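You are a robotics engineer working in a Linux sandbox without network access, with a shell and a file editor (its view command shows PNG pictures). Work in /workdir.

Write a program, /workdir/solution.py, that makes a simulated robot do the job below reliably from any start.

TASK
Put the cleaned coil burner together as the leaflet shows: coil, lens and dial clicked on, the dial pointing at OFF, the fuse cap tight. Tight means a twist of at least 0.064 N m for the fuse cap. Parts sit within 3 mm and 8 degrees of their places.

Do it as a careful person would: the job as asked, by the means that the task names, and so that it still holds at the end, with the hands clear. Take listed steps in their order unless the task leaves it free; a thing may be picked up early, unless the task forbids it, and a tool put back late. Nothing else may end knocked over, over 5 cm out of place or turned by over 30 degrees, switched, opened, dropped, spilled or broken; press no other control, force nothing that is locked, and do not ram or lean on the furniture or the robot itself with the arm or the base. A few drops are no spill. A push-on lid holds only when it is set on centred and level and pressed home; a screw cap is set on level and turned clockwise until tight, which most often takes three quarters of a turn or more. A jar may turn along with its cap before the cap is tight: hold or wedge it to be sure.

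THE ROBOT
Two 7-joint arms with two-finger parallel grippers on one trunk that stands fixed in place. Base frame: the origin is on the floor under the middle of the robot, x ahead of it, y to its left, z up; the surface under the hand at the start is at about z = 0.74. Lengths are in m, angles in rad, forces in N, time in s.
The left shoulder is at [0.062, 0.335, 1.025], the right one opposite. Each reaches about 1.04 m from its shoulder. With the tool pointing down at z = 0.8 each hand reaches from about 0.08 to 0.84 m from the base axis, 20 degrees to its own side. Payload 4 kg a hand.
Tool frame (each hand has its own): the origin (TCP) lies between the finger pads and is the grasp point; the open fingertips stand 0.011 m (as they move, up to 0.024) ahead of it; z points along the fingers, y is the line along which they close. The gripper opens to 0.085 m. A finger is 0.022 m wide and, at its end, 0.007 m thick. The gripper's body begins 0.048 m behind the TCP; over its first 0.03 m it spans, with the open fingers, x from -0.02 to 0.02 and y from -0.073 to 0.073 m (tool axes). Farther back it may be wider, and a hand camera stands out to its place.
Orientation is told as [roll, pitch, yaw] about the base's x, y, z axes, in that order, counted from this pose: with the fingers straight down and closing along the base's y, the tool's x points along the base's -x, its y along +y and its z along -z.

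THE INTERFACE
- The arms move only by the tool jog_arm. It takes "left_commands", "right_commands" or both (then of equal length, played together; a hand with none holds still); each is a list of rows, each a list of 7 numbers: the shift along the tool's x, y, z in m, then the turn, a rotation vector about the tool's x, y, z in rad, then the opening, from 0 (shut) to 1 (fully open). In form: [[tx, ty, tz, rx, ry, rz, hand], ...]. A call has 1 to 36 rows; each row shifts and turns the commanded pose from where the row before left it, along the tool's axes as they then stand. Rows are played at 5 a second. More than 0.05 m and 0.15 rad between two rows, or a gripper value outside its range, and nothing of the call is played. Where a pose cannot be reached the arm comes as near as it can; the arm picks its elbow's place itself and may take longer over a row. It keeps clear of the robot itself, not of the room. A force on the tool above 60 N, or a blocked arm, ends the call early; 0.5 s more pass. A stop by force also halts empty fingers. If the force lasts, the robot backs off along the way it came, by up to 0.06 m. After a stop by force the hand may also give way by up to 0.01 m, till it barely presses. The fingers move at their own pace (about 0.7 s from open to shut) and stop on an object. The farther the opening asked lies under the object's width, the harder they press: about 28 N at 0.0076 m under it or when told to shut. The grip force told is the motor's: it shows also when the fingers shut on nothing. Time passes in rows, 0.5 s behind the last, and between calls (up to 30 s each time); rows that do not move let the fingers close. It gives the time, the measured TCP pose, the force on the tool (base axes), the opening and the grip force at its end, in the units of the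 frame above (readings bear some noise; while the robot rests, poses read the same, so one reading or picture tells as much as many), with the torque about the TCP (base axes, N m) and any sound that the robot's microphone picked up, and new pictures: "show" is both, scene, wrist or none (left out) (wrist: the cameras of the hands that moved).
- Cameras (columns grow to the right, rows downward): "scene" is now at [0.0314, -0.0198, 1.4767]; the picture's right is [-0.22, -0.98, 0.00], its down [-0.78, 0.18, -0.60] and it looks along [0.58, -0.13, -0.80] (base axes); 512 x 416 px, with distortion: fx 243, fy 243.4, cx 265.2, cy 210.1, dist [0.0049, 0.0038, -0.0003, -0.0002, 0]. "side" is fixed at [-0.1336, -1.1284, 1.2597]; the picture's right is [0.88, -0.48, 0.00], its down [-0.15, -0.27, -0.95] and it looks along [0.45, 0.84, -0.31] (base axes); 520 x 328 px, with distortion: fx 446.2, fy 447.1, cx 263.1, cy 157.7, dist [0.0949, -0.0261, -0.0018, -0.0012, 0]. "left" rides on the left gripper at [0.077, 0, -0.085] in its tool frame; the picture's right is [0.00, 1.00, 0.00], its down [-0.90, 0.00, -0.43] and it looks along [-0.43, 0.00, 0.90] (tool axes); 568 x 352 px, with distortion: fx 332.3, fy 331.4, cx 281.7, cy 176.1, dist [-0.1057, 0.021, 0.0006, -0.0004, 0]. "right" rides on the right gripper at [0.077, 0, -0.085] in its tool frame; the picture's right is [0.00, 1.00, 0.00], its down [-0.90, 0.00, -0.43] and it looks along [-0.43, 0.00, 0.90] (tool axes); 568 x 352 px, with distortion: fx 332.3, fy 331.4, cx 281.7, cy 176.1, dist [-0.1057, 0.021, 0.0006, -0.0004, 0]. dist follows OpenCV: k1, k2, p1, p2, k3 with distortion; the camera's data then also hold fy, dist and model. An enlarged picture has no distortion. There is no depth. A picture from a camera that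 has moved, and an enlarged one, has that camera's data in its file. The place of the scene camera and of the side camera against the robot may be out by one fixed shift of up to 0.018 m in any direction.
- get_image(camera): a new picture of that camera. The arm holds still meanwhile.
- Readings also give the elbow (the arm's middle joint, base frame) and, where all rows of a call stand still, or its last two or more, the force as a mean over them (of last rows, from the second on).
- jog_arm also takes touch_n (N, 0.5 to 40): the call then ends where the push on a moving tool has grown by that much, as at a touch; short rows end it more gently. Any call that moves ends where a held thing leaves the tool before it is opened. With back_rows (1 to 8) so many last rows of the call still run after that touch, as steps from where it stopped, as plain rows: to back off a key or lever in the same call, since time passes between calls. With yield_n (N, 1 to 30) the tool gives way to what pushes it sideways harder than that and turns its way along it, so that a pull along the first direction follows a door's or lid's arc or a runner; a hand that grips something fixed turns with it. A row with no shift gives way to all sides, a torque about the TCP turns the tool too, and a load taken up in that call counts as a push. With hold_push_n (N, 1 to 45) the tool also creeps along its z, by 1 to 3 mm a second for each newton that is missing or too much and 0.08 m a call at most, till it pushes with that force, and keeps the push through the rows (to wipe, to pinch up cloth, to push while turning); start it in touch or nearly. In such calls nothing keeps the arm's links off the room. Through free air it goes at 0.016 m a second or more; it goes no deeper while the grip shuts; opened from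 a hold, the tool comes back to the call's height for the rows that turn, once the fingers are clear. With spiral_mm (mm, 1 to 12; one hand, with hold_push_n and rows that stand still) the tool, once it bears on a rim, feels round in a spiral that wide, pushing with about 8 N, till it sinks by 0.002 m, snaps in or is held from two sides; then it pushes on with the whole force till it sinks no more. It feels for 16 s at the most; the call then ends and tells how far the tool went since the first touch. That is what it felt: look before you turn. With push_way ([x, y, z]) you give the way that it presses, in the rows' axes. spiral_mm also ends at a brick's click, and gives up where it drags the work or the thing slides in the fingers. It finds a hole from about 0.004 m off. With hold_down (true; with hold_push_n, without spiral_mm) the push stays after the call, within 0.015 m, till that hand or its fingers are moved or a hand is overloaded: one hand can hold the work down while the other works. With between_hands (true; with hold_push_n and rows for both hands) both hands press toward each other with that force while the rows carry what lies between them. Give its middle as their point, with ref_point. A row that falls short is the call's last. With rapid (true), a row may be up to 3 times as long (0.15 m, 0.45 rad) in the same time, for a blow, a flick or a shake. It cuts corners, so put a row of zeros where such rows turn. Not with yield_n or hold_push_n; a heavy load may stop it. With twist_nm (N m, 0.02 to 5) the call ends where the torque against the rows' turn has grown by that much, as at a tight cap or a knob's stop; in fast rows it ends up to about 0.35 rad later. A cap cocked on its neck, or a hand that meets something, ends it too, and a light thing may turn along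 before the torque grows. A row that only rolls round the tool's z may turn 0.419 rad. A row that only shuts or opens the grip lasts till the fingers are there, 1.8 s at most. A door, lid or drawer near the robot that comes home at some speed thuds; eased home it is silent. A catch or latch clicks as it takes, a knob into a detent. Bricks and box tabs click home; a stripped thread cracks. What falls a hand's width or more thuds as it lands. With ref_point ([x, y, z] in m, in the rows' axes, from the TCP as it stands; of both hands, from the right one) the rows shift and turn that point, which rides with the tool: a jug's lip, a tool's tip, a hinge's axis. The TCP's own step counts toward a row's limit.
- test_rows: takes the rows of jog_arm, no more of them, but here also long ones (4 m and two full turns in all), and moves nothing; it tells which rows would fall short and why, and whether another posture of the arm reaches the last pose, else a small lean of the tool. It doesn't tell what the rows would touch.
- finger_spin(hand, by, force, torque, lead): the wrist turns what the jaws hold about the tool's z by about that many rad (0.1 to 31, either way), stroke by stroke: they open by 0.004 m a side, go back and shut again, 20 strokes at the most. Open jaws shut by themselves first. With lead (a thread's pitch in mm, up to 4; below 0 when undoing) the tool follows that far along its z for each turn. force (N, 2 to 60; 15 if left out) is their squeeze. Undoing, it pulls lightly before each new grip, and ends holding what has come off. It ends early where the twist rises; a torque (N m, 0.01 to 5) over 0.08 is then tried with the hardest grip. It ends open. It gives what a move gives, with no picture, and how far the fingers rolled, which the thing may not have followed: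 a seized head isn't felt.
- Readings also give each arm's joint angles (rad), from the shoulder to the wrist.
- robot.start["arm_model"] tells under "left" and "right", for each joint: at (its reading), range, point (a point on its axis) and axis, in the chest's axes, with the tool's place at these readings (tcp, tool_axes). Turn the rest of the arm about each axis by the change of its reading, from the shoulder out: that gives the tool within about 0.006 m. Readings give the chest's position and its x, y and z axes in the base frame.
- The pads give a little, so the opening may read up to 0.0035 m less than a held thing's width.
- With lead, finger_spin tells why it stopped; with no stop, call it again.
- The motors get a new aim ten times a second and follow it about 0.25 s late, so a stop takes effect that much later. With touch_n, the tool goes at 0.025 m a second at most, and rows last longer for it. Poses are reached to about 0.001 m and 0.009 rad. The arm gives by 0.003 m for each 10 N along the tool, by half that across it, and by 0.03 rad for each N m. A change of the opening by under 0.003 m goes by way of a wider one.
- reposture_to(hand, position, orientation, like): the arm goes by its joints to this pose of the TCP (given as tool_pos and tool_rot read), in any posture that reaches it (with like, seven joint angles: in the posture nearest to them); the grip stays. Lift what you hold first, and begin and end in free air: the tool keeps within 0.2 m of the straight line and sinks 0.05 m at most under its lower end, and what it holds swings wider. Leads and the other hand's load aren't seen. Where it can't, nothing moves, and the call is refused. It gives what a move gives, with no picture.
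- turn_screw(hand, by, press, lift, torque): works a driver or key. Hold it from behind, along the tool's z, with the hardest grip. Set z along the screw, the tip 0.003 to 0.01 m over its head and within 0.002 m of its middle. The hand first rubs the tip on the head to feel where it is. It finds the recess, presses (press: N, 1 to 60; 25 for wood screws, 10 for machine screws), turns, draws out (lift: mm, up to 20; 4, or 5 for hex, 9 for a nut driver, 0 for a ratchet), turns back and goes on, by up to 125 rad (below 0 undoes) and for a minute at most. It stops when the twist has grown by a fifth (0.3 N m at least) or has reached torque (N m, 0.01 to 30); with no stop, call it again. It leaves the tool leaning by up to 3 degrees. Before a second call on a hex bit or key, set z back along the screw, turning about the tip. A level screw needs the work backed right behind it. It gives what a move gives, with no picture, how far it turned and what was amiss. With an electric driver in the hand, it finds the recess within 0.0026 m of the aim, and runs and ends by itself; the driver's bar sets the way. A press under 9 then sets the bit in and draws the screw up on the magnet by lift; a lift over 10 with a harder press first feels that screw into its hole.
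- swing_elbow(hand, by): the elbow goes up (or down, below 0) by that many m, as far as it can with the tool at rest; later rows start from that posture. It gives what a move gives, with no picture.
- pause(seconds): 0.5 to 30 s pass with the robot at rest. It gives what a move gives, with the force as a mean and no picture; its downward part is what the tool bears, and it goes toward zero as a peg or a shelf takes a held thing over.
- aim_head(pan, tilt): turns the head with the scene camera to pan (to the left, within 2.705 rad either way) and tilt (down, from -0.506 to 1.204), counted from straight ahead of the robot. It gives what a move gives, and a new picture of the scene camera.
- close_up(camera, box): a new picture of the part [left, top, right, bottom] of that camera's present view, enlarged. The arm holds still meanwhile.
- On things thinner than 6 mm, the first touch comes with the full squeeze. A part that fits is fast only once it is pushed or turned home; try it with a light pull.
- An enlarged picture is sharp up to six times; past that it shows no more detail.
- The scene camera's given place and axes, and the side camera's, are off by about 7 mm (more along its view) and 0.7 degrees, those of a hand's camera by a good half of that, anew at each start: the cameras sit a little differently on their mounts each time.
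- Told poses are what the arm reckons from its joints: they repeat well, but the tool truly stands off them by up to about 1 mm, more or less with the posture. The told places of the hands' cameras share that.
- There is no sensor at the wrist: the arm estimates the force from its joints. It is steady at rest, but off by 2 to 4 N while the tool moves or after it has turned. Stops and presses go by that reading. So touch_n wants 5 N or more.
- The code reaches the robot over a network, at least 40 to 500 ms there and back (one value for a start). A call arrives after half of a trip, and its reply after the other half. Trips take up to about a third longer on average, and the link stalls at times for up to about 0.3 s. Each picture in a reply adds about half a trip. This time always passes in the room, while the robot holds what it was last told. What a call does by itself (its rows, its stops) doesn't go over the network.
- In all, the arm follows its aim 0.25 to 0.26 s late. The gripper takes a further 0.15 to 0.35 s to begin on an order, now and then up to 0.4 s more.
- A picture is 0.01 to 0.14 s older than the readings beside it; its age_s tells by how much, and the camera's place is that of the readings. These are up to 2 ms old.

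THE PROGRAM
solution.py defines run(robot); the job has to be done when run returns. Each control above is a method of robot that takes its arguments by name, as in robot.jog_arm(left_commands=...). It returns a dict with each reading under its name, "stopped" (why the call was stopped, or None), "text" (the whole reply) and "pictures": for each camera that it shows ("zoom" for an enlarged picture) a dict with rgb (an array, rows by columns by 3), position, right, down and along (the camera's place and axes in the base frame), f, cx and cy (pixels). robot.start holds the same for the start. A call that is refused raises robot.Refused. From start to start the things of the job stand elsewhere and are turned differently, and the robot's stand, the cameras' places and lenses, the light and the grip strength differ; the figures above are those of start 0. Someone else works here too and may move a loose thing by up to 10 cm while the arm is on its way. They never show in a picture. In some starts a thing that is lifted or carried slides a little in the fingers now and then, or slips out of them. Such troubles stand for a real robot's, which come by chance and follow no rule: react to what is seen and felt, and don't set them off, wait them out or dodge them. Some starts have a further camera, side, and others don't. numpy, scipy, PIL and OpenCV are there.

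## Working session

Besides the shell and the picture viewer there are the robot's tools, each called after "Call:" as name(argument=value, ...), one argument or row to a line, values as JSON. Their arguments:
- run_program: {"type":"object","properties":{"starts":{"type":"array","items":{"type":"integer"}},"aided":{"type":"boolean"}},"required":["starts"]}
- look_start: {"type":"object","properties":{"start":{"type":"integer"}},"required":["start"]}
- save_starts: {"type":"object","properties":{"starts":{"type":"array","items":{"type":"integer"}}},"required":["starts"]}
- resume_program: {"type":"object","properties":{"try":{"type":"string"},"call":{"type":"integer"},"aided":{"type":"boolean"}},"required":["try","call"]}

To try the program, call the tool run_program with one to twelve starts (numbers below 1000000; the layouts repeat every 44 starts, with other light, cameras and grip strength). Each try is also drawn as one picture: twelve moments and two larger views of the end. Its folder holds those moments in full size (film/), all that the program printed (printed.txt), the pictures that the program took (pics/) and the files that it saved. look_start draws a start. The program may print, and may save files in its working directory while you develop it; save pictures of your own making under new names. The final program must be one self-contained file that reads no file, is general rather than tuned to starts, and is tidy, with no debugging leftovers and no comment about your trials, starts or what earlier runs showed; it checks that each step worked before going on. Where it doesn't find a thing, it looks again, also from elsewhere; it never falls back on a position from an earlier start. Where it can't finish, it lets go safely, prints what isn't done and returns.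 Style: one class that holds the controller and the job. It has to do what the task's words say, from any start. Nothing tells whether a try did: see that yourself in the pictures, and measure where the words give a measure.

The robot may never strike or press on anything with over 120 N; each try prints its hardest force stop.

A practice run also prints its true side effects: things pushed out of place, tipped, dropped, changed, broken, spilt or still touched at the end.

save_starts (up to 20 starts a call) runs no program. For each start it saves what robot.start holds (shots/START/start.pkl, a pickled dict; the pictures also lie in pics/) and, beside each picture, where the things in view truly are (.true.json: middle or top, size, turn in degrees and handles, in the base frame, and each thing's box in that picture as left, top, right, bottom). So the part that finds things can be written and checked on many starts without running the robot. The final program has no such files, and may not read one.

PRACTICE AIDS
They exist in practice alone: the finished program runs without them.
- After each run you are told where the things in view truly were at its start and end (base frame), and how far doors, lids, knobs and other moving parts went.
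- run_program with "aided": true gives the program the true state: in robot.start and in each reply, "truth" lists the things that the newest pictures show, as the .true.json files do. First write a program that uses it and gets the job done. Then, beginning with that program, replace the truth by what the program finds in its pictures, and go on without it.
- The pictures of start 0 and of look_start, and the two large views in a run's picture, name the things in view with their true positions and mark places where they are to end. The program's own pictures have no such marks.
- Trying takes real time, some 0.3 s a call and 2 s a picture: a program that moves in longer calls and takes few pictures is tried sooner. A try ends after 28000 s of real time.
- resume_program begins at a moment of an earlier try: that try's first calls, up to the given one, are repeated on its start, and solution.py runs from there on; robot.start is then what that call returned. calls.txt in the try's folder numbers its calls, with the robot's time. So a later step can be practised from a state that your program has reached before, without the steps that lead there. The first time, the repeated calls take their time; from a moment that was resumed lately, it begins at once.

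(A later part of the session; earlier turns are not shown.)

```bash
cd /workdir; ls; ls runs | tail -20; wc -l src/* dev/* tools/*; cat src/a_geom.py src/b_parts.py
```

```text
dev
pics
runs
shots
solution.py
src
start0
tools
v
002_start0
003_start9
004_start9
005_start53
005_start9
005_start97
006_start9
007_start0
008_start0
008_start44
008_start88
009_start44
010_start10
010_start14
010_start16
010_start18
010_start19
010_start5
   166 src/a_geom.py
   168 src/b_parts.py
   287 src/c_vision.py
   136 src/c_zarm.py
   272 src/d_robot.py
   365 src/e_job.py
    74 dev/base.py
    17 dev/e1.py
    23 dev/e2.py
    33 dev/e3.py
    46 dev/e4.py
    57 dev/e5.py
    52 dev/e6.py
    10 dev/e7.py
     7 dev/e8.py
    96 dev/spy.py
     2 tools/b.sh
    38 tools/b1.py
    11 tools/b2.py
    18 tools/b3.py
    18 tools/b4.py
    63 tools/ba.py
   186 tools/burner.pkl
   115 tools/c_vision_old.py
    29 tools/f1.py
    24 tools/f2.py
    15 tools/fingers.pkl
    12 tools/lay.py
    20 tools/lg.py
    16 tools/m.py
    18 tools/mont.py
     4 tools/mounts.pkl
    32 tools/ov.py
     6 tools/p1.py
    29 tools/p2.py
    10 tools/t1.py
    33 tools/t2.py
    19 tools/tri.py
  2527 total
"""Assembles the coil burner in the leaflet's order with a two-armed robot.

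Everything is located by matching measured outline models to the cameras'
pictures. Poses are 4 x 4 matrices; shapes are written in mm, the rest in m.
"""
from types import SimpleNamespace

import cv2
import numpy as np
from scipy.spatial.transform import Rotation

MM = 0.001
DEG = np.pi / 180
X, Y, Z = np.eye(3)


# ---------------------------------------------------------------- geometry

def unit(v):
    return v / (np.linalg.norm(v, axis=-1, keepdims=True) + 1e-12)


def dot(a, b):
    return np.sum(a * b, axis=-1)


def wrap(angle):
    return (angle + np.pi) % (2 * np.pi) - np.pi


def frame(rotation=np.eye(3), origin=(0, 0, 0)):
    pose = np.eye(4)
    pose[:3, :3], pose[:3, 3] = rotation, origin
    return pose


def shift(vector):
    return frame(origin=vector)


def turn(vector):
    return frame(Rotation.from_rotvec(vector).as_matrix())


def inverse(pose):
    return frame(pose[:3, :3].T, -pose[:3, :3].T @ pose[:3, 3])


def carry(pose, points):
    return np.asarray(points) @ pose[:3, :3].T + pose[:3, 3]


def nudged(pose, change):
    """The pose shifted by change[:3] and turned about its origin by change[3:]."""
    return frame(turn(change[3:])[:3, :3] @ pose[:3, :3], pose[:3, 3] + change[:3])


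def change_between(start, end):
    spin = Rotation.from_matrix(end[:3, :3] @ start[:3, :3].T).as_rotvec()
    return np.r_[end[:3, 3] - start[:3, 3], spin]


def distance(start, end):
    """How far two poses lie apart; a turn counts with a lever of 0.1 m."""
    return np.linalg.norm(change_between(start, end) * [1, 1, 1, 0.1, 0.1, 0.1])


def heading(pose):
    return np.arctan2(pose[1, 0], pose[0, 0])


def tilt(pose):
    return np.arccos(np.clip(pose[2, 2], -1, 1))


def tilted_to(pose, angle, pivot):
    """The pose turned the shortest way about one of its own points until its tilt is the angle."""
    axis = unit(np.cross(pose[:3, 2], Z) + 1e-9 * X)
    return nudged(pose @ shift(pivot), np.r_[0, 0, 0, axis * (tilt(pose) - angle)]) @ shift(-pivot)


def bearing(angle):
    return np.stack([np.cos(angle), np.sin(angle), np.zeros_like(angle)], axis=-1)


def around(count):
    return np.arange(count) * 2 * np.pi / count


# ---------------------------------------------------------- outline models
#
# A model is an array of edge samples. Each holds its point, its direction
# (anticlockwise round its own face), the normals of its own and of the
# neighbouring face, the way the colour differs on its inside, the radius by
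# which the edge is rounded, and whether it counts only as a silhouette.

ANY, BRIGHT, DARK, RED, COOL = 0 * X, X, -X, Y, -Z


def samples(point, along, face, neighbour, cue=ANY, rounding=0.0, silhouette=False):
    columns = [point * MM, along, face, neighbour, cue]
    columns = [np.broadcast_to(c, point.shape) for c in columns]
    extra = np.tile([rounding * MM, silhouette], (len(point), 1))
    return np.hstack(columns + [extra])


def circle(radius, centre, cue=ANY, hole=False):
    """The outer edge of a level face, or the edge of a hole in it."""
    out = bearing(around(int(24 + 1.5 * radius)))
    along = np.cross(Z, out) * (-1 if hole else 1)
    return samples(np.add(centre, radius * out), along, Z, Z, cue)


def cylinder(radius, low, high, cue=ANY, rounding=0.0, at=(0, 0), foot=True):
    """The silhouette of an upright cylinder whose top edge is rounded."""
    base = np.array([*at, 0.0])
    out = bearing(around(48))
    edges = [samples(base + (radius - rounding) * out + (high - rounding) * Z,
                     np.cross(Z, out), Z, out, cue, rounding, True)]
    if foot:
        edges.append(samples(base + radius * out + low * Z, np.cross(out, Z), -Z, out, cue, 0, True))
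    angle, half = around(40), np.pi / 40
    for z in np.linspace(low, high, 9)[1:-1]:
        edges.append(samples(base + radius * bearing(angle) + z * Z, Z,
                             bearing(angle - half), bearing(angle + half), cue, 0, True))
    return np.vstack(edges)


def line(start, end, face=Z, neighbour=None, cue=ANY, rounding=0.0, silhouette=False, pitch=3.0):
    span = np.subtract(end, start, dtype=float)
    count = max(3, int(np.linalg.norm(span) / pitch))
    points = start + np.linspace(0, 1, count + 2)[1:-1, None] * span
    return samples(points, unit(span), face, face if neighbour is None else neighbour,
                   cue, rounding, silhouette)


def rectangle(x0, x1, y0, y1, z, cue=ANY, pitch=3.0):
    corners = [(x0, y0, z), (x1, y0, z), (x1, y1, z), (x0, y1, z)]
    return np.vstack([line(corners[i - 1], corners[i], cue=cue, pitch=pitch) for i in range(4)])


def block(x0, x1, y0, y1, low, high, cue=ANY, rounding=0.0, pitch=3.0):
    """The top and upright edges of a rounded block, where they are its silhouette."""
    r = rounding
    corners = np.array([(x0 + r, y0 + r, 0), (x1 - r, y0 + r, 0), (x1 - r, y1 - r, 0), (x0 + r, y1 - r, 0)])
    sides = [-X, -Y, X, Y]
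    top = corners + (high - r) * Z
    edges = []
    for i in range(4):
        edges.append(line(top[i - 1], top[i], Z, sides[i], cue, r, True, pitch))
        edges.append(line(corners[i - 1] + low * Z, top[i - 1], sides[i - 1], sides[i], cue, r, True, pitch))
    return np.vstack(edges)


def tube(path, radius, cue=ANY):
    along = unit(np.gradient(path, axis=0))
    return np.vstack([samples(path, way * along, Z, -Z, cue, radius, True) for way in (1, -1)])


def placed(model, pose):
    moved = model.copy()
    moved[:, :12] = (model[:, :12].reshape(-1, 3) @ pose[:3, :3].T).reshape(-1, 12)
    moved[:, :3] += pose[:3, 3]
    return moved


# ------------------------------------------------------ the things' shapes
#
# Each thing's origin lies in its underside, and its axes are the burner's when
# it is in place: x from the controls to the back, y to the left.

def lettering():
    """Straight strokes and round letters of LO, HI, OFF, HOT and FUSE."""
    strokes = [(-78.2, -71.6, -21.95, -20.4), (-78.2, -71.6, -26.15, -24.6), (-78.2, -71.6, -28.8, -27.2),
               (-78.25, -71.7, 29.3, 30.85), (-78.25, -77.1, 25.9, 30.85), (-99.55, -94.4, 0.2, 1.4),
               (-99.55, -94.4, -4.3, -3.1), (-95.4, -94.4, -2.4, 1.4), (-95.4, -94.4, -7.0, -3.1),
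               (-96.55, -91.75, 59.95, 61.15), (-96.55, -91.75, 56.95, 58.1), (-92.7, -91.75, 47.0, 51.15),
               (-96.05, -92.05, -47.75, -46.75), (-92.8, -92.05, -49.7, -46.75),
               (-96.05, -92.05, -58.75, -57.85), (-92.75, -92.05, -60.9, -57.85), (-96.1, -95.35, -61.0, -57.85)]
    rounds = [(-75.0, 22.1, 3.4), (-97.0, 4.7, 2.65), (-94.15, 53.85, 2.45)]
    return np.vstack([rectangle(*stroke, 50.25, BRIGHT) for stroke in strokes]
                     + [circle(r, (x, y, 50.25), BRIGHT) for x, y, r in rounds])


def housing():
    top = block(-104, 104, -80, 80, 40, 50.2, DARK, 4.9, pitch=5)
    return top[top[:, 5] == 0]


def spiral():
    turns = np.linspace(0.06, 1.98, 110)
    path = bearing(2 * np.pi * turns - np.pi / 2) * (33.85 + 9 * turns)[:, None] + 14.4 * Z
    return tube(path, 3.35, DARK)


def disc(radius, z, at=(0, 0), inner=0):
    """Points that cover a level disc or band."""
    radii = np.linspace(inner, radius, int((radius - inner) / 4) + 2)
    return np.vstack([r * bearing(around(int(1.6 * r) + 1)) + [*at, z] for r in radii]) * MM


def sheet(x0, x1, y0, y1, z):
    """Points that cover a level rectangle."""
    xs, ys = (np.linspace(a, b, int((b - a) / 4) + 2) for a, b in ((x0, x1), (y0, y1)))
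    return np.array([(x, y, z) for x in xs for y in ys]) * MM


def band(radius, *heights):
    """Points round the side of an upright cylinder."""
    return np.vstack([radius * bearing(around(10)) + z * Z for z in heights]) * MM


def thing(name, model, tint, patch, top, **more):
    """Describes a thing by its edges, its tint, a patch that shows the tint, and its upper side.

    sketch, whole, fitted: the edges to search by, those seen in the hand, and those seen in place.
    headings: how many to try in a search. bore, mark: the edges that tell how a round part lies.
    """
    model = np.vstack(model)
    body = np.vstack([top * [1, 1, share] for share in (1, 0.5, 0)])
    middle = (body.min(axis=0) + body.max(axis=0)) / 2
    traits = dict(sketch=model, whole=model, fitted=model, headings=1, rolls=False, bore=None, mark=None)
    return SimpleNamespace(name=name, model=model, tint=tint, patch=patch, body=body, middle=middle,
                           size=np.linalg.norm(body - middle, axis=1).max(), height=body[:, 2].max(),
                           **{**traits, **more})


def end_over_end(height):
    return shift(Z * height) @ turn(X * np.pi)


WELL, SHAFT, LAMP, HOLDER = (24, 0), (-77, 0), (-77, 54), (-77, -54)
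PEDESTAL = circle(17.95, (*WELL, 48.2), BRIGHT)
BULB = circle(5.05, (*LAMP, 56.95), BRIGHT)
HANDLE = block(-19.9, 19.9, -9.9, 9.9, 0, 23.8, ANY, 1.6, pitch=1.5)
KNOB = np.vstack([cylinder(16, 0, 19.3, ANY, 0.9), circle(15.95, 18.8 * Z, BRIGHT)])
POINTER = rectangle(-15.45, -1.95, -1.2, 1.2, 19.7, RED, 1)
FUSE_END = np.vstack([cylinder(3.18, 26.6, 31.6, ANY, 0.35, foot=False), cylinder(2.9, 15, 26.6)[96:],
                      circle(2.6, 32 * Z)])
FUSE_STAND = np.vstack([circle(11.05, 14 * Z), circle(4.75, 14 * Z, DARK)])

BURNER = thing("burner",
               [housing(), lettering(), PEDESTAL, BULB, circle(3.0, (*SHAFT, 61.9), BRIGHT),
                circle(3.7, (*HOLDER, 66.45), DARK)],
               "grey", sheet(-100, 100, -76, 76, 50)[::37],
               np.vstack([sheet(-104, 104, -80, 80, 50), disc(59, 56, WELL, 57),
                          disc(3, 63, SHAFT), disc(5, 59, LAMP), disc(7, 68, HOLDER)]),
               sketch=np.vstack([rectangle(-103, 103, -79, 79, 49, DARK, 6), PEDESTAL, BULB]), headings=60)
BOWL = thing("drip bowl",
             [circle(55.55, 18 * Z), circle(52.4, 18 * Z), circle(25, 19.1 * Z), circle(21, 19.1 * Z)],
             "grey", disc(48, 18, inner=30)[::9], disc(55.5, 19, inner=21))
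RING = thing("trim ring", [circle(70.1, 11 * Z), circle(60.9, 11 * Z)],
             "grey", disc(67, 11, inner=64)[::5], disc(73, 11, inner=61))
COIL = thing("heating coil", [spiral(), rectangle(-9.8, 9.8, -14.8, 14.8, 17, BRIGHT, 1.2)],
             "grey", np.vstack([spiral()[:110:4, :3], sheet(-6, 6, -8, 11, 17)]),
             np.vstack([disc(55, 18, inner=31), sheet(-10, 10, -15, 15, 17)]), headings=24)
TRAY = thing("crumb tray",
             [rectangle(-34.65, 34.65, 10.2, 123.4, 8.2), rectangle(-32.55, 32.55, 12.55, 121.6, 8.2, pitch=6), HANDLE],
             "grey", sheet(-28, 28, 18, 116, 8)[::11],
             np.vstack([sheet(-35, 35, 10, 124, 9), sheet(-20, 20, -10, 10, 24)]), headings=60, fitted=HANDLE,
             sketch=np.vstack([rectangle(-34, 34, 11, 123, 8, pitch=4), rectangle(-19, 19, -9, 9, 23, DARK, 2.5)]))
DIAL = thing("heat dial", [KNOB, POINTER], "grey", np.vstack([disc(12, 19, inner=6), band(14, 3, 12)]),
             disc(16, 19.5), sketch=KNOB, rolls=True, bore=circle(3.3, 0 * Z), mark=sheet(-13, -4, -0.6, 0.6, 19.7))
LENS = thing("lamp lens", [cylinder(8.45, 0, 14.45, RED, 1.9)], "red", band(5, 4, 8, 12),
             disc(8.5, 14.5), rolls=True, bore=circle(5.4, 0 * Z))
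FUSE = thing("fuse", [FUSE_END, FUSE_STAND], "grey", band(1.2, 0.5, 31.5), disc(3.2, 32), rolls=True, fitted=FUSE_END,
             whole=np.vstack([FUSE_END, placed(FUSE_END, end_over_end(32 * MM))]))
CAP = thing("fuse cap", [cylinder(11.6, 0, 26.9, COOL, 2.3)], "blue", np.vstack([disc(6, 25), band(10, 1, 9, 17)]),
            disc(11.6, 27), rolls=True, bore=circle(7.5, 0 * Z))


def resting_poses(part, askew):
    """The ways a part may lie with its middle over the origin; askew adds those leaning on an edge."""
    poses = [turn(Z * angle) for angle in around(part.headings)]
    if askew:
        poses += [turn(bearing(way) * lean) @ pose
                  for pose in poses for way in around(8) for lean in ((0.5,) if part.rolls else (0.22, 0.45))]
    if part.rolls:
        poses += [turn(bearing(way / 2) * np.pi / 2) for way in around(16)]
    return [shift(-np.r_[carry(pose, part.middle)[:2], carry(pose, part.body)[:, 2].min()]) @ pose for pose in poses]


def apart(part, pose, other):
    return np.linalg.norm(carry(pose, part.middle) - carry(other, part.middle))


def upright(pose):
    return tilt(pose) < 50 * DEG


# -------------------------------------------------------------- the gripper

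FULL_OPENING = 0.085
DOWNWARD = frame(np.diag([-1.0, 1.0, -1.0]))
CAMERA_MOUNT = frame(Rotation.from_matrix([[0.0015, -0.9027, -0.4303], [1, 0.0013, 0.0007],
                                           [0, -0.4303, 0.9027]]).as_matrix(), (0.0768, 0, -0.0845))
HAND_BOXES = np.array([[(-20, -73, -80), (20, 73, -48)], [(-42, -46, -330), (42, 46, -80)],
                       [(45, -25, -120), (103, 25, -70)]]) * MM


def tip_reach(opening):
    """How far the fingertips stand ahead of the TCP; they swing on 57 mm links."""
    return np.sqrt(0.057 ** 2 - (opening / 2 - 0.0059) ** 2) - 0.0327


def finger_model(opening):
    edges = [((11, 6.55, -3.65), (11, 0.5, -3.65), DARK, 0.6), ((6, 0, 0), (-6, 0, 0), DARK, 1),
             ((-11, 0, -6), (-11, 0, -35), DARK, 1.5), ((11, 6.55, -36), (11, 6.55, -6), ANY, 1.5),
             ((11, 1.5, -36), (11, 1.5, -6), ANY, 1.5), ((11, 2, -37.55), (11, 6.5, -37.55), ANY, 0.5),
             ((7, 10.5, -6.6), (7, 8.3, -6.6), DARK, 0.5), ((7, 13.45, -30), (7, 13.45, -20), DARK, 1)]
    fingers = []
    for side in (1, -1):
        lines = [line(*np.multiply([a, b], [1, side, 1])[::side], unit(X - Z), None, cue, pitch=pitch)
                 for a, b, cue, pitch in edges]
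        fingers.append(placed(np.vstack(lines), shift([0, side * (opening / 2 + 0.08 * MM), tip_reach(opening)])))
    return np.vstack(fingers)


def finger_boxes(opening):
    """Pads, their backings and the knuckles, as opposite corners in the tool frame."""
    one = np.array([[(-11, 0, -38), (11, 6.6, 0)], [(-7, 0, -38), (7, 13.5, -6.6)],
                    [(-14, 3, -60), (14, 30, -37)]]) * MM + [0, opening / 2, tip_reach(opening)]
    return np.sort(np.concatenate([one, one * [1, -1, 1]]), axis=1)


def hand_pose(point, yaw, pitch=0.0):
    """The tool over a point; its camera looks along yaw, and more level as pitch falls."""
    return shift(point) @ turn(Z * yaw) @ turn(Y * pitch) @ DOWNWARD


def hand_yaw(pose):
    return np.arctan2(-pose[0, 1], pose[1, 1])
```

```bash
cd /workdir; cat src/c_vision.py src/c_zarm.py
```

```text
# ------------------------------------------------------------------ vision

LEVEL = np.array([8 * MM, 8 * MM, 8 * MM, 0.001, 0.001, 0.1])
FREE = np.array([8 * MM, 8 * MM, 8 * MM, 0.2, 0.2, 0.2])
IN_HAND = np.array([1.5 * MM, 0.4 * MM, MM, 0.005, 0.04, 0.02])
SEATED = np.array([MM, MM, 3 * MM, 0.03, 0.03, 0.05])
STIFF = np.array([0.3 * MM, 0.3 * MM, 0.3 * MM, 0.001, 0.001, 0.001])


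def make_view(picture, pose):
    """An undistorted picture and its camera's pose; blockers (pose, boxes) and a mask hide things."""
    rgb = np.asarray(picture["rgb"], np.float32)
    mix = np.array([[1 / 3, 1 / 3, 1 / 3], [0.8, -0.8, 0], [0.4, 0.4, -0.8]], np.float32)
    return SimpleNamespace(rgb=rgb, tones=cv2.GaussianBlur(rgb @ mix.T, (0, 0), 0.9), pose=pose,
                           f=picture["f"], centre=np.array([picture["cx"], picture["cy"]]),
                           blockers=[], mask=np.zeros(rgb.shape[:2], np.uint8))


def project(view, points):
    local = carry(inverse(view.pose), points)
    depth = np.maximum(local[..., 2], 0.005)
    return view.centre + view.f * local[..., :2] / depth[..., None], depth


def sample(image, pixels, border=cv2.BORDER_REPLICATE):
    pixels = np.clip(pixels, -9, 9999).astype(np.float32)
    return cv2.remap(image, pixels[..., 0], pixels[..., 1], cv2.INTER_LINEAR, borderMode=border)


def in_frame(view, pixels):
    return np.all((pixels > 3) & (pixels < np.array(view.rgb.shape[1::-1]) - 4), axis=-1)


def cover(view, points):
    """Masks the part of the picture that a thing with these surface points takes up."""
    pixels, depth = project(view, points)
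    near = np.all(np.abs(pixels - view.centre) < view.centre + 80, axis=1)
    for (u, v), radius in zip(pixels[near], view.f * 2.8 * MM / depth[near]):
        cv2.circle(view.mask, (int(u), int(v)), int(radius) + 1, 1, -1)


def in_sight(view, points):
    pixels = project(view, points)[0]
    seen = in_frame(view, pixels)
    seen[seen] = view.mask[tuple(pixels[seen].astype(int).T[::-1])] == 0
    for pose, boxes in view.blockers:
        eye = carry(inverse(pose), view.pose[:3, 3])
        rays = carry(inverse(pose), points) - eye + 1e-12
        crossings = (boxes[:, :, None] - eye) / rays
        enter, leave = crossings.min(axis=1).max(axis=-1), crossings.max(axis=1).min(axis=-1)
        seen &= ~np.any((enter < leave) & (enter < 0.98) & (leave > 0), axis=0)
    return seen


def outline(model, pose, eye):
    """The edge samples seen from eye: points, directions, outward normals, cues, rows."""
    to_eye = unit(carry(inverse(pose), eye) - model[:, :3])
    own, other = dot(model[:, 6:9], to_eye) > 0, dot(model[:, 9:12], to_eye) > 0
    rim = own != other
    rows = np.flatnonzero(rim | (own & (model[:, 16] == 0)))
    seen = model[rows]
    out = unit(np.cross(seen[:, 3:6], to_eye[rows])) * np.where(own[rows], 1, -1)[:, None]
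    bulge = np.where(rim[rows, None], out, unit(seen[:, 6:9] + seen[:, 9:12]))
    rotation = pose[:3, :3].T
    return SimpleNamespace(point=carry(pose, seen[:, :3] + seen[:, 15:16] * bulge),
                           along=seen[:, 3:6] @ rotation, out=out @ rotation,
                           cue=seen[:, 12:15], rows=rows)


def edge_strength(slope, cue):
    """How strong a colour slope is, counting only slopes that agree with the cue."""
    size = np.linalg.norm(slope, axis=-1)
    agreeing = np.clip(-3 * dot(slope, cue), 0, size)
    return np.where(np.any(cue != 0, axis=-1), agreeing, size)


def match_edges(model, pose, view, reach):
    """Finds the picture's edge within reach of each visible sample of the model."""
    edges = outline(model, pose, view.pose[:3, 3])
    pixel, depth = project(view, edges.point)
    keep = in_sight(view, edges.point)
    if not keep.any():
        return None
    point, pixel, scale = edges.point[keep], pixel[keep], view.f / depth[keep]
    tangent = unit(project(view, point + 1e-5 * edges.along[keep])[0] - pixel)
    normal = tangent[:, ::-1] * [1, -1]
    normal *= np.sign(dot(normal, project(view, point + 1e-5 * edges.out[keep])[0] - pixel))[:, None]
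    span = max(3, int(reach * np.median(scale)))
    steps = np.arange(-span - 2, span + 3)
    track = pixel[:, None] + steps[:, None] * normal[:, None]
    profile = sum(sample(view.tones, track + k * tangent[:, None]) for k in (-1.5, 0, 1.5)) / 3
    strength = edge_strength((profile[:, 2:] - profile[:, :-2]) / 2, edges.cue[keep, None])
    before, here, after = strength[:, :-2], strength[:, 1:-1], strength[:, 2:]
    steps = steps[2:-2]
    peaks = (here >= before) & (here > after) & (here > 1.2) & in_frame(view, track[:, 2:-2])
    merit = peaks * np.sqrt(np.minimum(here, 25)) * np.exp(-0.7 * (steps / span) ** 2)
    best = np.arange(len(point)), merit.argmax(axis=1)
    curve = np.minimum(before[best] - 2 * here[best] + after[best], -1e-6)
    offset = steps[best[1]] + np.clip(0.5 * (before[best] - after[best]) / curve, -1, 1)
    return SimpleNamespace(
        view=view, point=point, pixel=pixel, normal=normal, scale=scale, offset=offset,
        weight=peaks[best] * np.minimum(here[best] / 4, 1), rows=edges.rows[keep])


def fit(model, pose, views, slack, reach=3 * MM, axes=np.eye(3)):
    """Lays the model (or one model for each picture) onto the pictures' edges.

    slack tells how far the pose is expected to be off along and about each of
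    the axes. Returns the better pose and the share of the outline that matches.
    """
    anchor = pose
    freedoms = np.kron(np.eye(2), axes) / slack
    stiffness = freedoms @ freedoms.T
    pairs = list(zip(model if isinstance(model, list) else [model] * len(views), views))
    share = 0.0
    for width in np.r_[np.repeat(np.geomspace(reach, 0.5 * MM, 4), 2), 0.5 * MM]:
        matches = [m for m in (match_edges(shape, pose, view, width) for shape, view in pairs) if m]
        if sum(len(m.point) for m in matches) < 12:
            return pose, 0.0
        slopes = []
        for m in matches:
            pull = np.c_[m.normal, -dot(m.normal, m.pixel - m.view.centre) / m.view.f]
            pull = pull @ m.view.pose[:3, :3].T * m.scale[:, None]
            slopes.append(np.hstack([pull, np.cross(m.point - pose[:3, 3], pull)]))
        slope = np.vstack(slopes)
        offset, weight, scale = (np.concatenate([getattr(m, key) for m in matches])
                                 for key in ("offset", "weight", "scale"))
        spread = np.maximum(0.6, 0.3 * width * scale)
        strayed, change = change_between(anchor, pose), np.zeros(6)
        for softness in (3, 2, 1, 1, 1):
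            misfit = (offset - slope @ change) / (softness * spread)
            trust = 0.25 * weight / (spread * (1 + misfit ** 2)) ** 2
            weighted = slope.T * trust
            change = np.linalg.solve(weighted @ slope + stiffness, weighted @ offset - stiffness @ strayed)
        pose = nudged(pose, change)
        close = np.abs(offset - slope @ change) < np.maximum(1.0, 0.3 * MM * scale)
        share = float(np.mean(close * np.minimum(2 * weight, 1)))
    return pose, share


def tint_level(rgb, tint):
    """From 0 to 1, how clearly colours are red, blue, or greyer than wood."""
    red, green, blue = np.moveaxis(np.log(rgb + 15), -1, 0)
    level = {"red": (red - green - 0.35) / 0.25, "blue": (blue - red - 0.05) / 0.3,
             "grey": (0.45 - np.abs(red - blue - 0.12)) / 0.2}[tint]
    return np.clip(level, 0, 1)


def tint_match(tint, points, view):
    pixels = project(view, points[in_sight(view, points)])[0]
    return float(tint_level(sample(view.rgb, pixels[None]), tint).mean()) if len(pixels) else 0.0


def upper_patch(part, pose):
    points = carry(pose, part.patch)
    return points[points[:, 2] > points[:, 2].max() - 5 * MM] if part.rolls else points


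def onto_level(eye, points, level):
    rays = points - eye
    return (eye + rays * (level - eye[2]) / rays[..., 2:])[..., :2]


def evidence_maps(view, corner, level, cell, count):
    """Maps of tints and of edges (by cue and direction; less amid clutter), as seen on a level plane."""
    steps = np.arange(count) * cell
    grid = np.stack([*np.meshgrid(corner[0] + steps, corner[1] + steps), np.full((count, count), level)], -1)
    pixels, depth = project(view, grid)
    blur = max(0.3, 0.45 * cell * view.f / np.median(depth))
    tones = sample(cv2.GaussianBlur(view.tones, (0, 0), blur), pixels)
    rgb = sample(cv2.GaussianBlur(view.rgb, (0, 0), blur), pixels)
    seen = in_frame(view, pixels).astype(np.float32)
    dx, dy = (cv2.Sobel(tones, -1, *order, scale=1 / 8) for order in ((1, 0), (0, 1)))
    steep = np.sqrt(dot(dx, dx) + dot(dy, dy)) + 1e-3
    maps = {tint: seen * tint_level(rgb, tint) for tint in ("red", "blue", "grey")}

    def evidence(key):
        if key not in maps:
            angle = key[0] * np.pi / 8
            slope = dx * np.float32(np.cos(angle)) + dy * np.float32(np.sin(angle))
            aligned = (edge_strength(slope, np.float32(key[1:])) / steep) ** 8
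            edges = cv2.dilate(seen * aligned * steep ** 2 / (steep ** 2 + 16), np.ones((3, 3)))
            maps[key] = edges * (1 - cv2.blur(edges, (25, 25)))
        return maps[key]
    return evidence


def search(part, view, guesses, radius, cell):
    """Slides the part, posed as each guess, within radius; returns (score, pose), best first."""
    eye = view.pose[:3, 3]
    outlines = [outline(part.sketch if upright(guess) else part.whole, guess, eye) for guess in guesses]
    level = np.mean([edges.point[:, 2].mean() for edges in outlines])
    flat = onto_level(eye, np.vstack([edges.point for edges in outlines]), level)
    reach = int(radius / cell) + 1
    corner = flat.min(axis=0) - (reach + 2) * cell
    span = int(np.ptp(flat, axis=0).max() / cell) + 6
    evidence = evidence_maps(view, corner, level, cell, span + 2 * reach + 1)

    def votes(points, keys):
        cells = np.round((onto_level(eye, points, level) - corner) / cell).astype(int) - reach
        chosen = np.unique(np.linspace(0, len(cells) - 1, 120).astype(int))
        total = np.zeros((2 * reach + 1, 2 * reach + 1), np.float32)
        for i in chosen:
            u, v = np.clip(cells[i], 0, span)
            total += evidence(keys[i])[v:v + len(total), u:u + len(total)]
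        return total / len(chosen)

    found = []
    for guess, edges in zip(guesses, outlines):
        here = onto_level(eye, edges.point, level)
        normal = (onto_level(eye, edges.point + 1e-5 * edges.along, level) - here)[:, ::-1] * [1, -1]
        normal *= np.sign(dot(normal, onto_level(eye, edges.point + 1e-5 * edges.out, level) - here))[:, None]
        direction = np.round(np.arctan2(normal[:, 1], normal[:, 0]) * 8 / np.pi) % 16
        score = votes(edges.point, list(map(tuple, np.c_[direction, edges.cue])))
        if part.tint:
            patch = upper_patch(part, guess)
            score *= 0.4 + 0.6 * votes(patch, [part.tint] * len(patch))
        score = cv2.GaussianBlur(score, (0, 0), 0.6)
        stretch = (edges.point[:, 2].mean() - eye[2]) / (level - eye[2])
        for _ in range(2):
            _, best, _, at = cv2.minMaxLoc(score)
            found.append((best, shift([*(np.array(at) - reach) * cell * stretch, 0]) @ guess))
            cv2.circle(score, at, 12, 0, -1)
    return sorted(found, key=lambda item: -item[0])


def distinct(part, found, count):
    """The best few of the (score, pose) that lie at different places."""
    best = []
    for score, pose in sorted(found, key=lambda item: -item[0]):
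        if len(best) < count and all(apart(part, pose, other) > 0.025 for _, other in best):
            best.append((score, pose))
    return best


def facing(part, pose, view):
    """From -1 (the part's underside faces the camera) to 1 (its top does)."""
    return dot(pose[:3, 2], unit(view.pose[:3, 3] - carry(pose, part.middle)))


def orient(part, pose, view):
    """Tells a round part's ends apart by its bore, and finds which way its mark points."""
    if abs(facing(part, pose, view)) > 0.4:
        flip = end_over_end(part.height)
        pose = pose if facing(part, pose, view) > 0 else pose @ flip
        if part.bore is not None and fit(part.bore, pose @ shift(Z * part.height), [view], STIFF, MM)[1] > 0.6:
            return pose @ flip
    if part.mark is not None:
        spun = [pose @ turn(Z * angle) for angle in around(120)]
        pose = max(spun, key=lambda guess: tint_match("red", carry(guess, part.mark), view))
    return pose


def colour_match(part, pose, view):
    level = tint_match(part.tint, upper_patch(part, pose), view)
    if part.mark is not None and facing(part, pose, view) > 0.4:
        level = min(level, tint_match("red", carry(pose, part.mark), view))
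    return min(1, 0.4 + level)


def measure(part, pose, view, reach):
    """Refines a resting part's rough pose; returns it and, from 0 to 1, how sure that is."""
    pose, _ = fit(part.sketch if upright(pose) else part.whole, pose, [view], FREE, reach)
    if part.rolls:
        pose = orient(part, pose, view)
    model = part.model if upright(pose) else part.whole
    pose, share = fit(model, pose, [view], FREE, 1.5 * MM)
    rest = np.round(tilt(pose) / (np.pi / 2)) * np.pi / 2
    flat, flat_share = fit(model, tilted_to(pose, rest, part.middle), [view], LEVEL, 1.5 * MM)
    pose, share = (flat, flat_share) if flat_share > 0.9 * share else (pose, 0.9 * share)
    seen = in_sight(view, outline(model, pose, view.pose[:3, 3]).point).mean()
    return pose, share * min(1, 3 * seen) * colour_match(part, pose, view)


def recognise(part, guess, view):
    """Tries every way that the part could lie near the guess; returns the best pose and how sure it is."""
    spot = np.r_[carry(guess, part.middle)[:2], carry(guess, part.body)[:, 2].min()]
    cell = min(part.size / 25, 2 * MM)
    best = guess, 0.0
    for askew in (False, True):
        if best[1] < 0.8:
            found = search(part, view, [shift(spot) @ pose for pose in resting_poses(part, askew)], 0.015, cell)
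            best = max([best] + [measure(part, pose, view, 2.5 * cell) for _, pose in found[:5]],
                       key=lambda result: result[1])
    return best


# ---------------------------------------------------------------- the arms

HANDS = ("left", "right")
HANDEDNESS = {"left": -1, "right": 1}
UPPER_ARM, FOREARM, WRIST_LENGTH = 0.421, 0.314, 0.31
STILL = np.zeros(6)


def parking_pose(hand):
    return hand_pose([0.36, -0.38 * HANDEDNESS[hand], 1.08], -1.2 * HANDEDNESS[hand])


def wrist_from_shoulder(hand, pose):
    return pose[:3, 3] - WRIST_LENGTH * pose[:3, 2] - [0.062, -0.335 * HANDEDNESS[hand], 1.025]


def arm_bearing(hand, pose):
    return np.arctan2(*wrist_from_shoulder(hand, pose)[1::-1])


def posture(hand, pose):
    """The arm's stretch, the wrist's bend and the last joint's roll, with the elbow up."""
    wrist, pointing = wrist_from_shoulder(hand, pose), pose[:3, 2]
    stretch, across = np.linalg.norm(wrist), unit(np.cross(Z, wrist))
    dip = np.arccos(np.clip((stretch ** 2 + FOREARM ** 2 - UPPER_ARM ** 2) / (2 * stretch * FOREARM), -1, 1))
    forearm = carry(turn(across * dip), unit(wrist))
    hinge = across if pointing[2] < -0.95 else np.cross(forearm, pointing)
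    roll = np.arctan2(dot(hinge, pose[:3, 0]), -dot(hinge, pose[:3, 1]))
    return np.array([stretch, np.arccos(np.clip(dot(forearm, pointing), -1, 1)), roll])


def excess(value, easy, limit):
    """0 while a value is on the easy side, 1 at its limit, and more beyond."""
    return max(0, (value - easy) / (limit - easy)) ** 2


def strain(hand, pose):
    stretch, bend, roll = posture(hand, pose)
    return (excess(stretch, 0.69, 0.722) + excess(stretch, 0.3, 0.255) + excess(bend, 1.7, 2.0)
            + excess(abs(roll), 2.3, 2.9) + excess(wrist_from_shoulder(hand, pose)[0], 0.1, 0.03))


def rows_through(hand, poses, roll, step, twist):
    """Rows along straight lines through the poses; the hand turns the way its last joint's roll allows."""
    way = poses[:1]
    for start, goal in zip(poses, poses[1:]):
        spin = wrap(hand_yaw(goal) - hand_yaw(start))
        rolled = spin - wrap(arm_bearing(hand, goal) - arm_bearing(hand, start))
        rolled += wrap(posture(hand, goal)[2] - posture(hand, start)[2] - rolled)
        if abs(roll + rolled) > np.pi and abs(rolled) > 0.15:
            spin, rolled = np.array([spin, rolled]) - 2 * np.pi * np.sign(roll + rolled)
        roll += rolled
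        lean = change_between(start, turn(-Z * spin) @ goal)[3:]
        travel = goal[:3, 3] - start[:3, 3]
        count = int(max(np.linalg.norm(travel) / step, (abs(spin) + np.linalg.norm(lean)) / twist)) + 1
        way += [frame((turn(Z * spin * t) @ turn(lean * t) @ start)[:3, :3], start[:3, 3] + travel * t)
                for t in np.linspace(0, 1, count + 1)[1:]]
    return [change_between(np.eye(4), inverse(a) @ b) for a, b in zip(way, way[1:])]


# ------------------------------------------------- how each part is handled

def handled(part, seat, entry, enough, width, tips, yaws=(0,), at=(0, 0), clicks=False):
    """Adds to a part where it goes and how it is gripped.

    seat: its origin's place on the burner. entry, enough: the heights at which it begins to go
    on, and at which it may be let go. width, at, yaws: the grip's opening, place and directions.
    tips: how far the fingertips stay above its underside.
    """
    is_round = part.headings == 1 and part.mark is None
    vars(part).update(seat=shift(np.multiply(seat, MM)), entry=entry * MM, enough=enough * MM, width=width * MM,
                      tips=tips * MM, yaws=yaws, at=np.multiply([*at, 0], MM), clicks=clicks,
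                      twins=[turn(Z * angle) for angle in around(16 if is_round else 1)])
    return part


PARTS = (handled(BOWL, (*WELL, 28), 60, 31, 50, 7),
         handled(RING, (*WELL, 50), 58, 53.5, 12.5, 4, yaws=(0, np.pi), at=(0, 67)),
         handled(COIL, (*WELL, 48.3), 61, 50, 20, 5, yaws=(np.pi / 2, -np.pi / 2), clicks=True),
         handled(TRAY, (24, -90, 12.5), 13.5, 13.5, 40, 9, yaws=(-np.pi / 2,), at=(0, -3.5)),
         handled(DIAL, (*SHAFT, 50.9), 63, 52.5, 32, 5, yaws=around(16), clicks=True),
         handled(LENS, (*LAMP, 50), 59, 51.5, 16.5, 3, clicks=True),
         handled(FUSE, (*HOLDER, 50), 68, 62, 6.2, 20),
         handled(CAP, (*HOLDER, 59), 82, 65.5, 23, 10))
JAW_GAP = 0.011
CAP_PITCH = 1.25 * MM
CAP_TORQUE = 0.12


def fingertips(tool, opening):
    return carry(tool, [(side * 11 * MM, 0, tip_reach(opening)) for side in (1, -1)])


def lowest(part, pose):
    return carry(pose, part.body)[:, 2].min()


def top_grip(part, yaw, lean=0.0, aside=0.0):
    """The tool's pose in the part's own frame for a grip from above."""
    tool = hand_pose(part.at, yaw, lean) @ shift([aside, 0, 6 * MM - tip_reach(part.width)])
    return shift(Z * (part.tips - fingertips(tool, part.width)[:, 2].min())) @ tool


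def top_grips(part, yaws):
    """(cost, grip) for grips from above; leaning or off-centre ones help with reach and room."""
    leans = (0, 0.22, -0.22, 0.45, -0.45) if part is not FUSE else (0,)
    asides = (0, 3.5 * MM, -3.5 * MM) if part is LENS else (0,)
    return [(abs(lean) + 0.15 * bool(aside), top_grip(part, yaw, lean, aside))
            for yaw in yaws for lean in leans for aside in asides]


def side_grip(part, pose, yaw, pitch):
    """The tool's pose on a toppled part, with the fingers clear of the side that faces along yaw."""
    tool, ahead = hand_pose(carry(pose, part.middle), yaw, pitch), bearing(yaw)
    body, tips = carry(pose, part.body), fingertips(tool, part.width)
    margin = max(1.5 * MM, np.ptp(body @ ahead) - 22 * MM)
    forward = (body @ ahead).max() - margin - (tips @ ahead).max()
    return shift(ahead * forward + Z * (body[:, 2].min() + 0.7 * MM - tips[:, 2].min())) @ tool


def crowding(tool, opening, obstacles, floor):
    """0 where the hand has room, 1 or more where it would touch the obstacle points or the floor."""
    boxes = np.concatenate([finger_boxes(opening), HAND_BOXES])
    local = carry(inverse(tool), obstacles)
    local = local[np.linalg.norm(local[:, :2], axis=1) < 0.12]
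    gap = np.maximum(boxes[:, None, 0] - local, local - boxes[:, None, 1]).max(axis=-1).min(initial=1.0)
    depths = tool[2, 3] + (boxes * tool[2, :3]).min(axis=1).sum(axis=-1) - floor
    return excess(gap, 6 * MM, MM) + excess(depths.min(), 0, -MM) + excess(depths[-2:].min(), 0.035, 0.015)


def spins(pose, pivot, spot):
    """The pose with its own point pivot over the spot, at every heading."""
    centred = shift(-carry(pose, pivot) * [1, 1, 0]) @ pose
    return [shift(spot * [1, 1, 0]) @ turn(Z * angle) @ centred for angle in around(16)]
```

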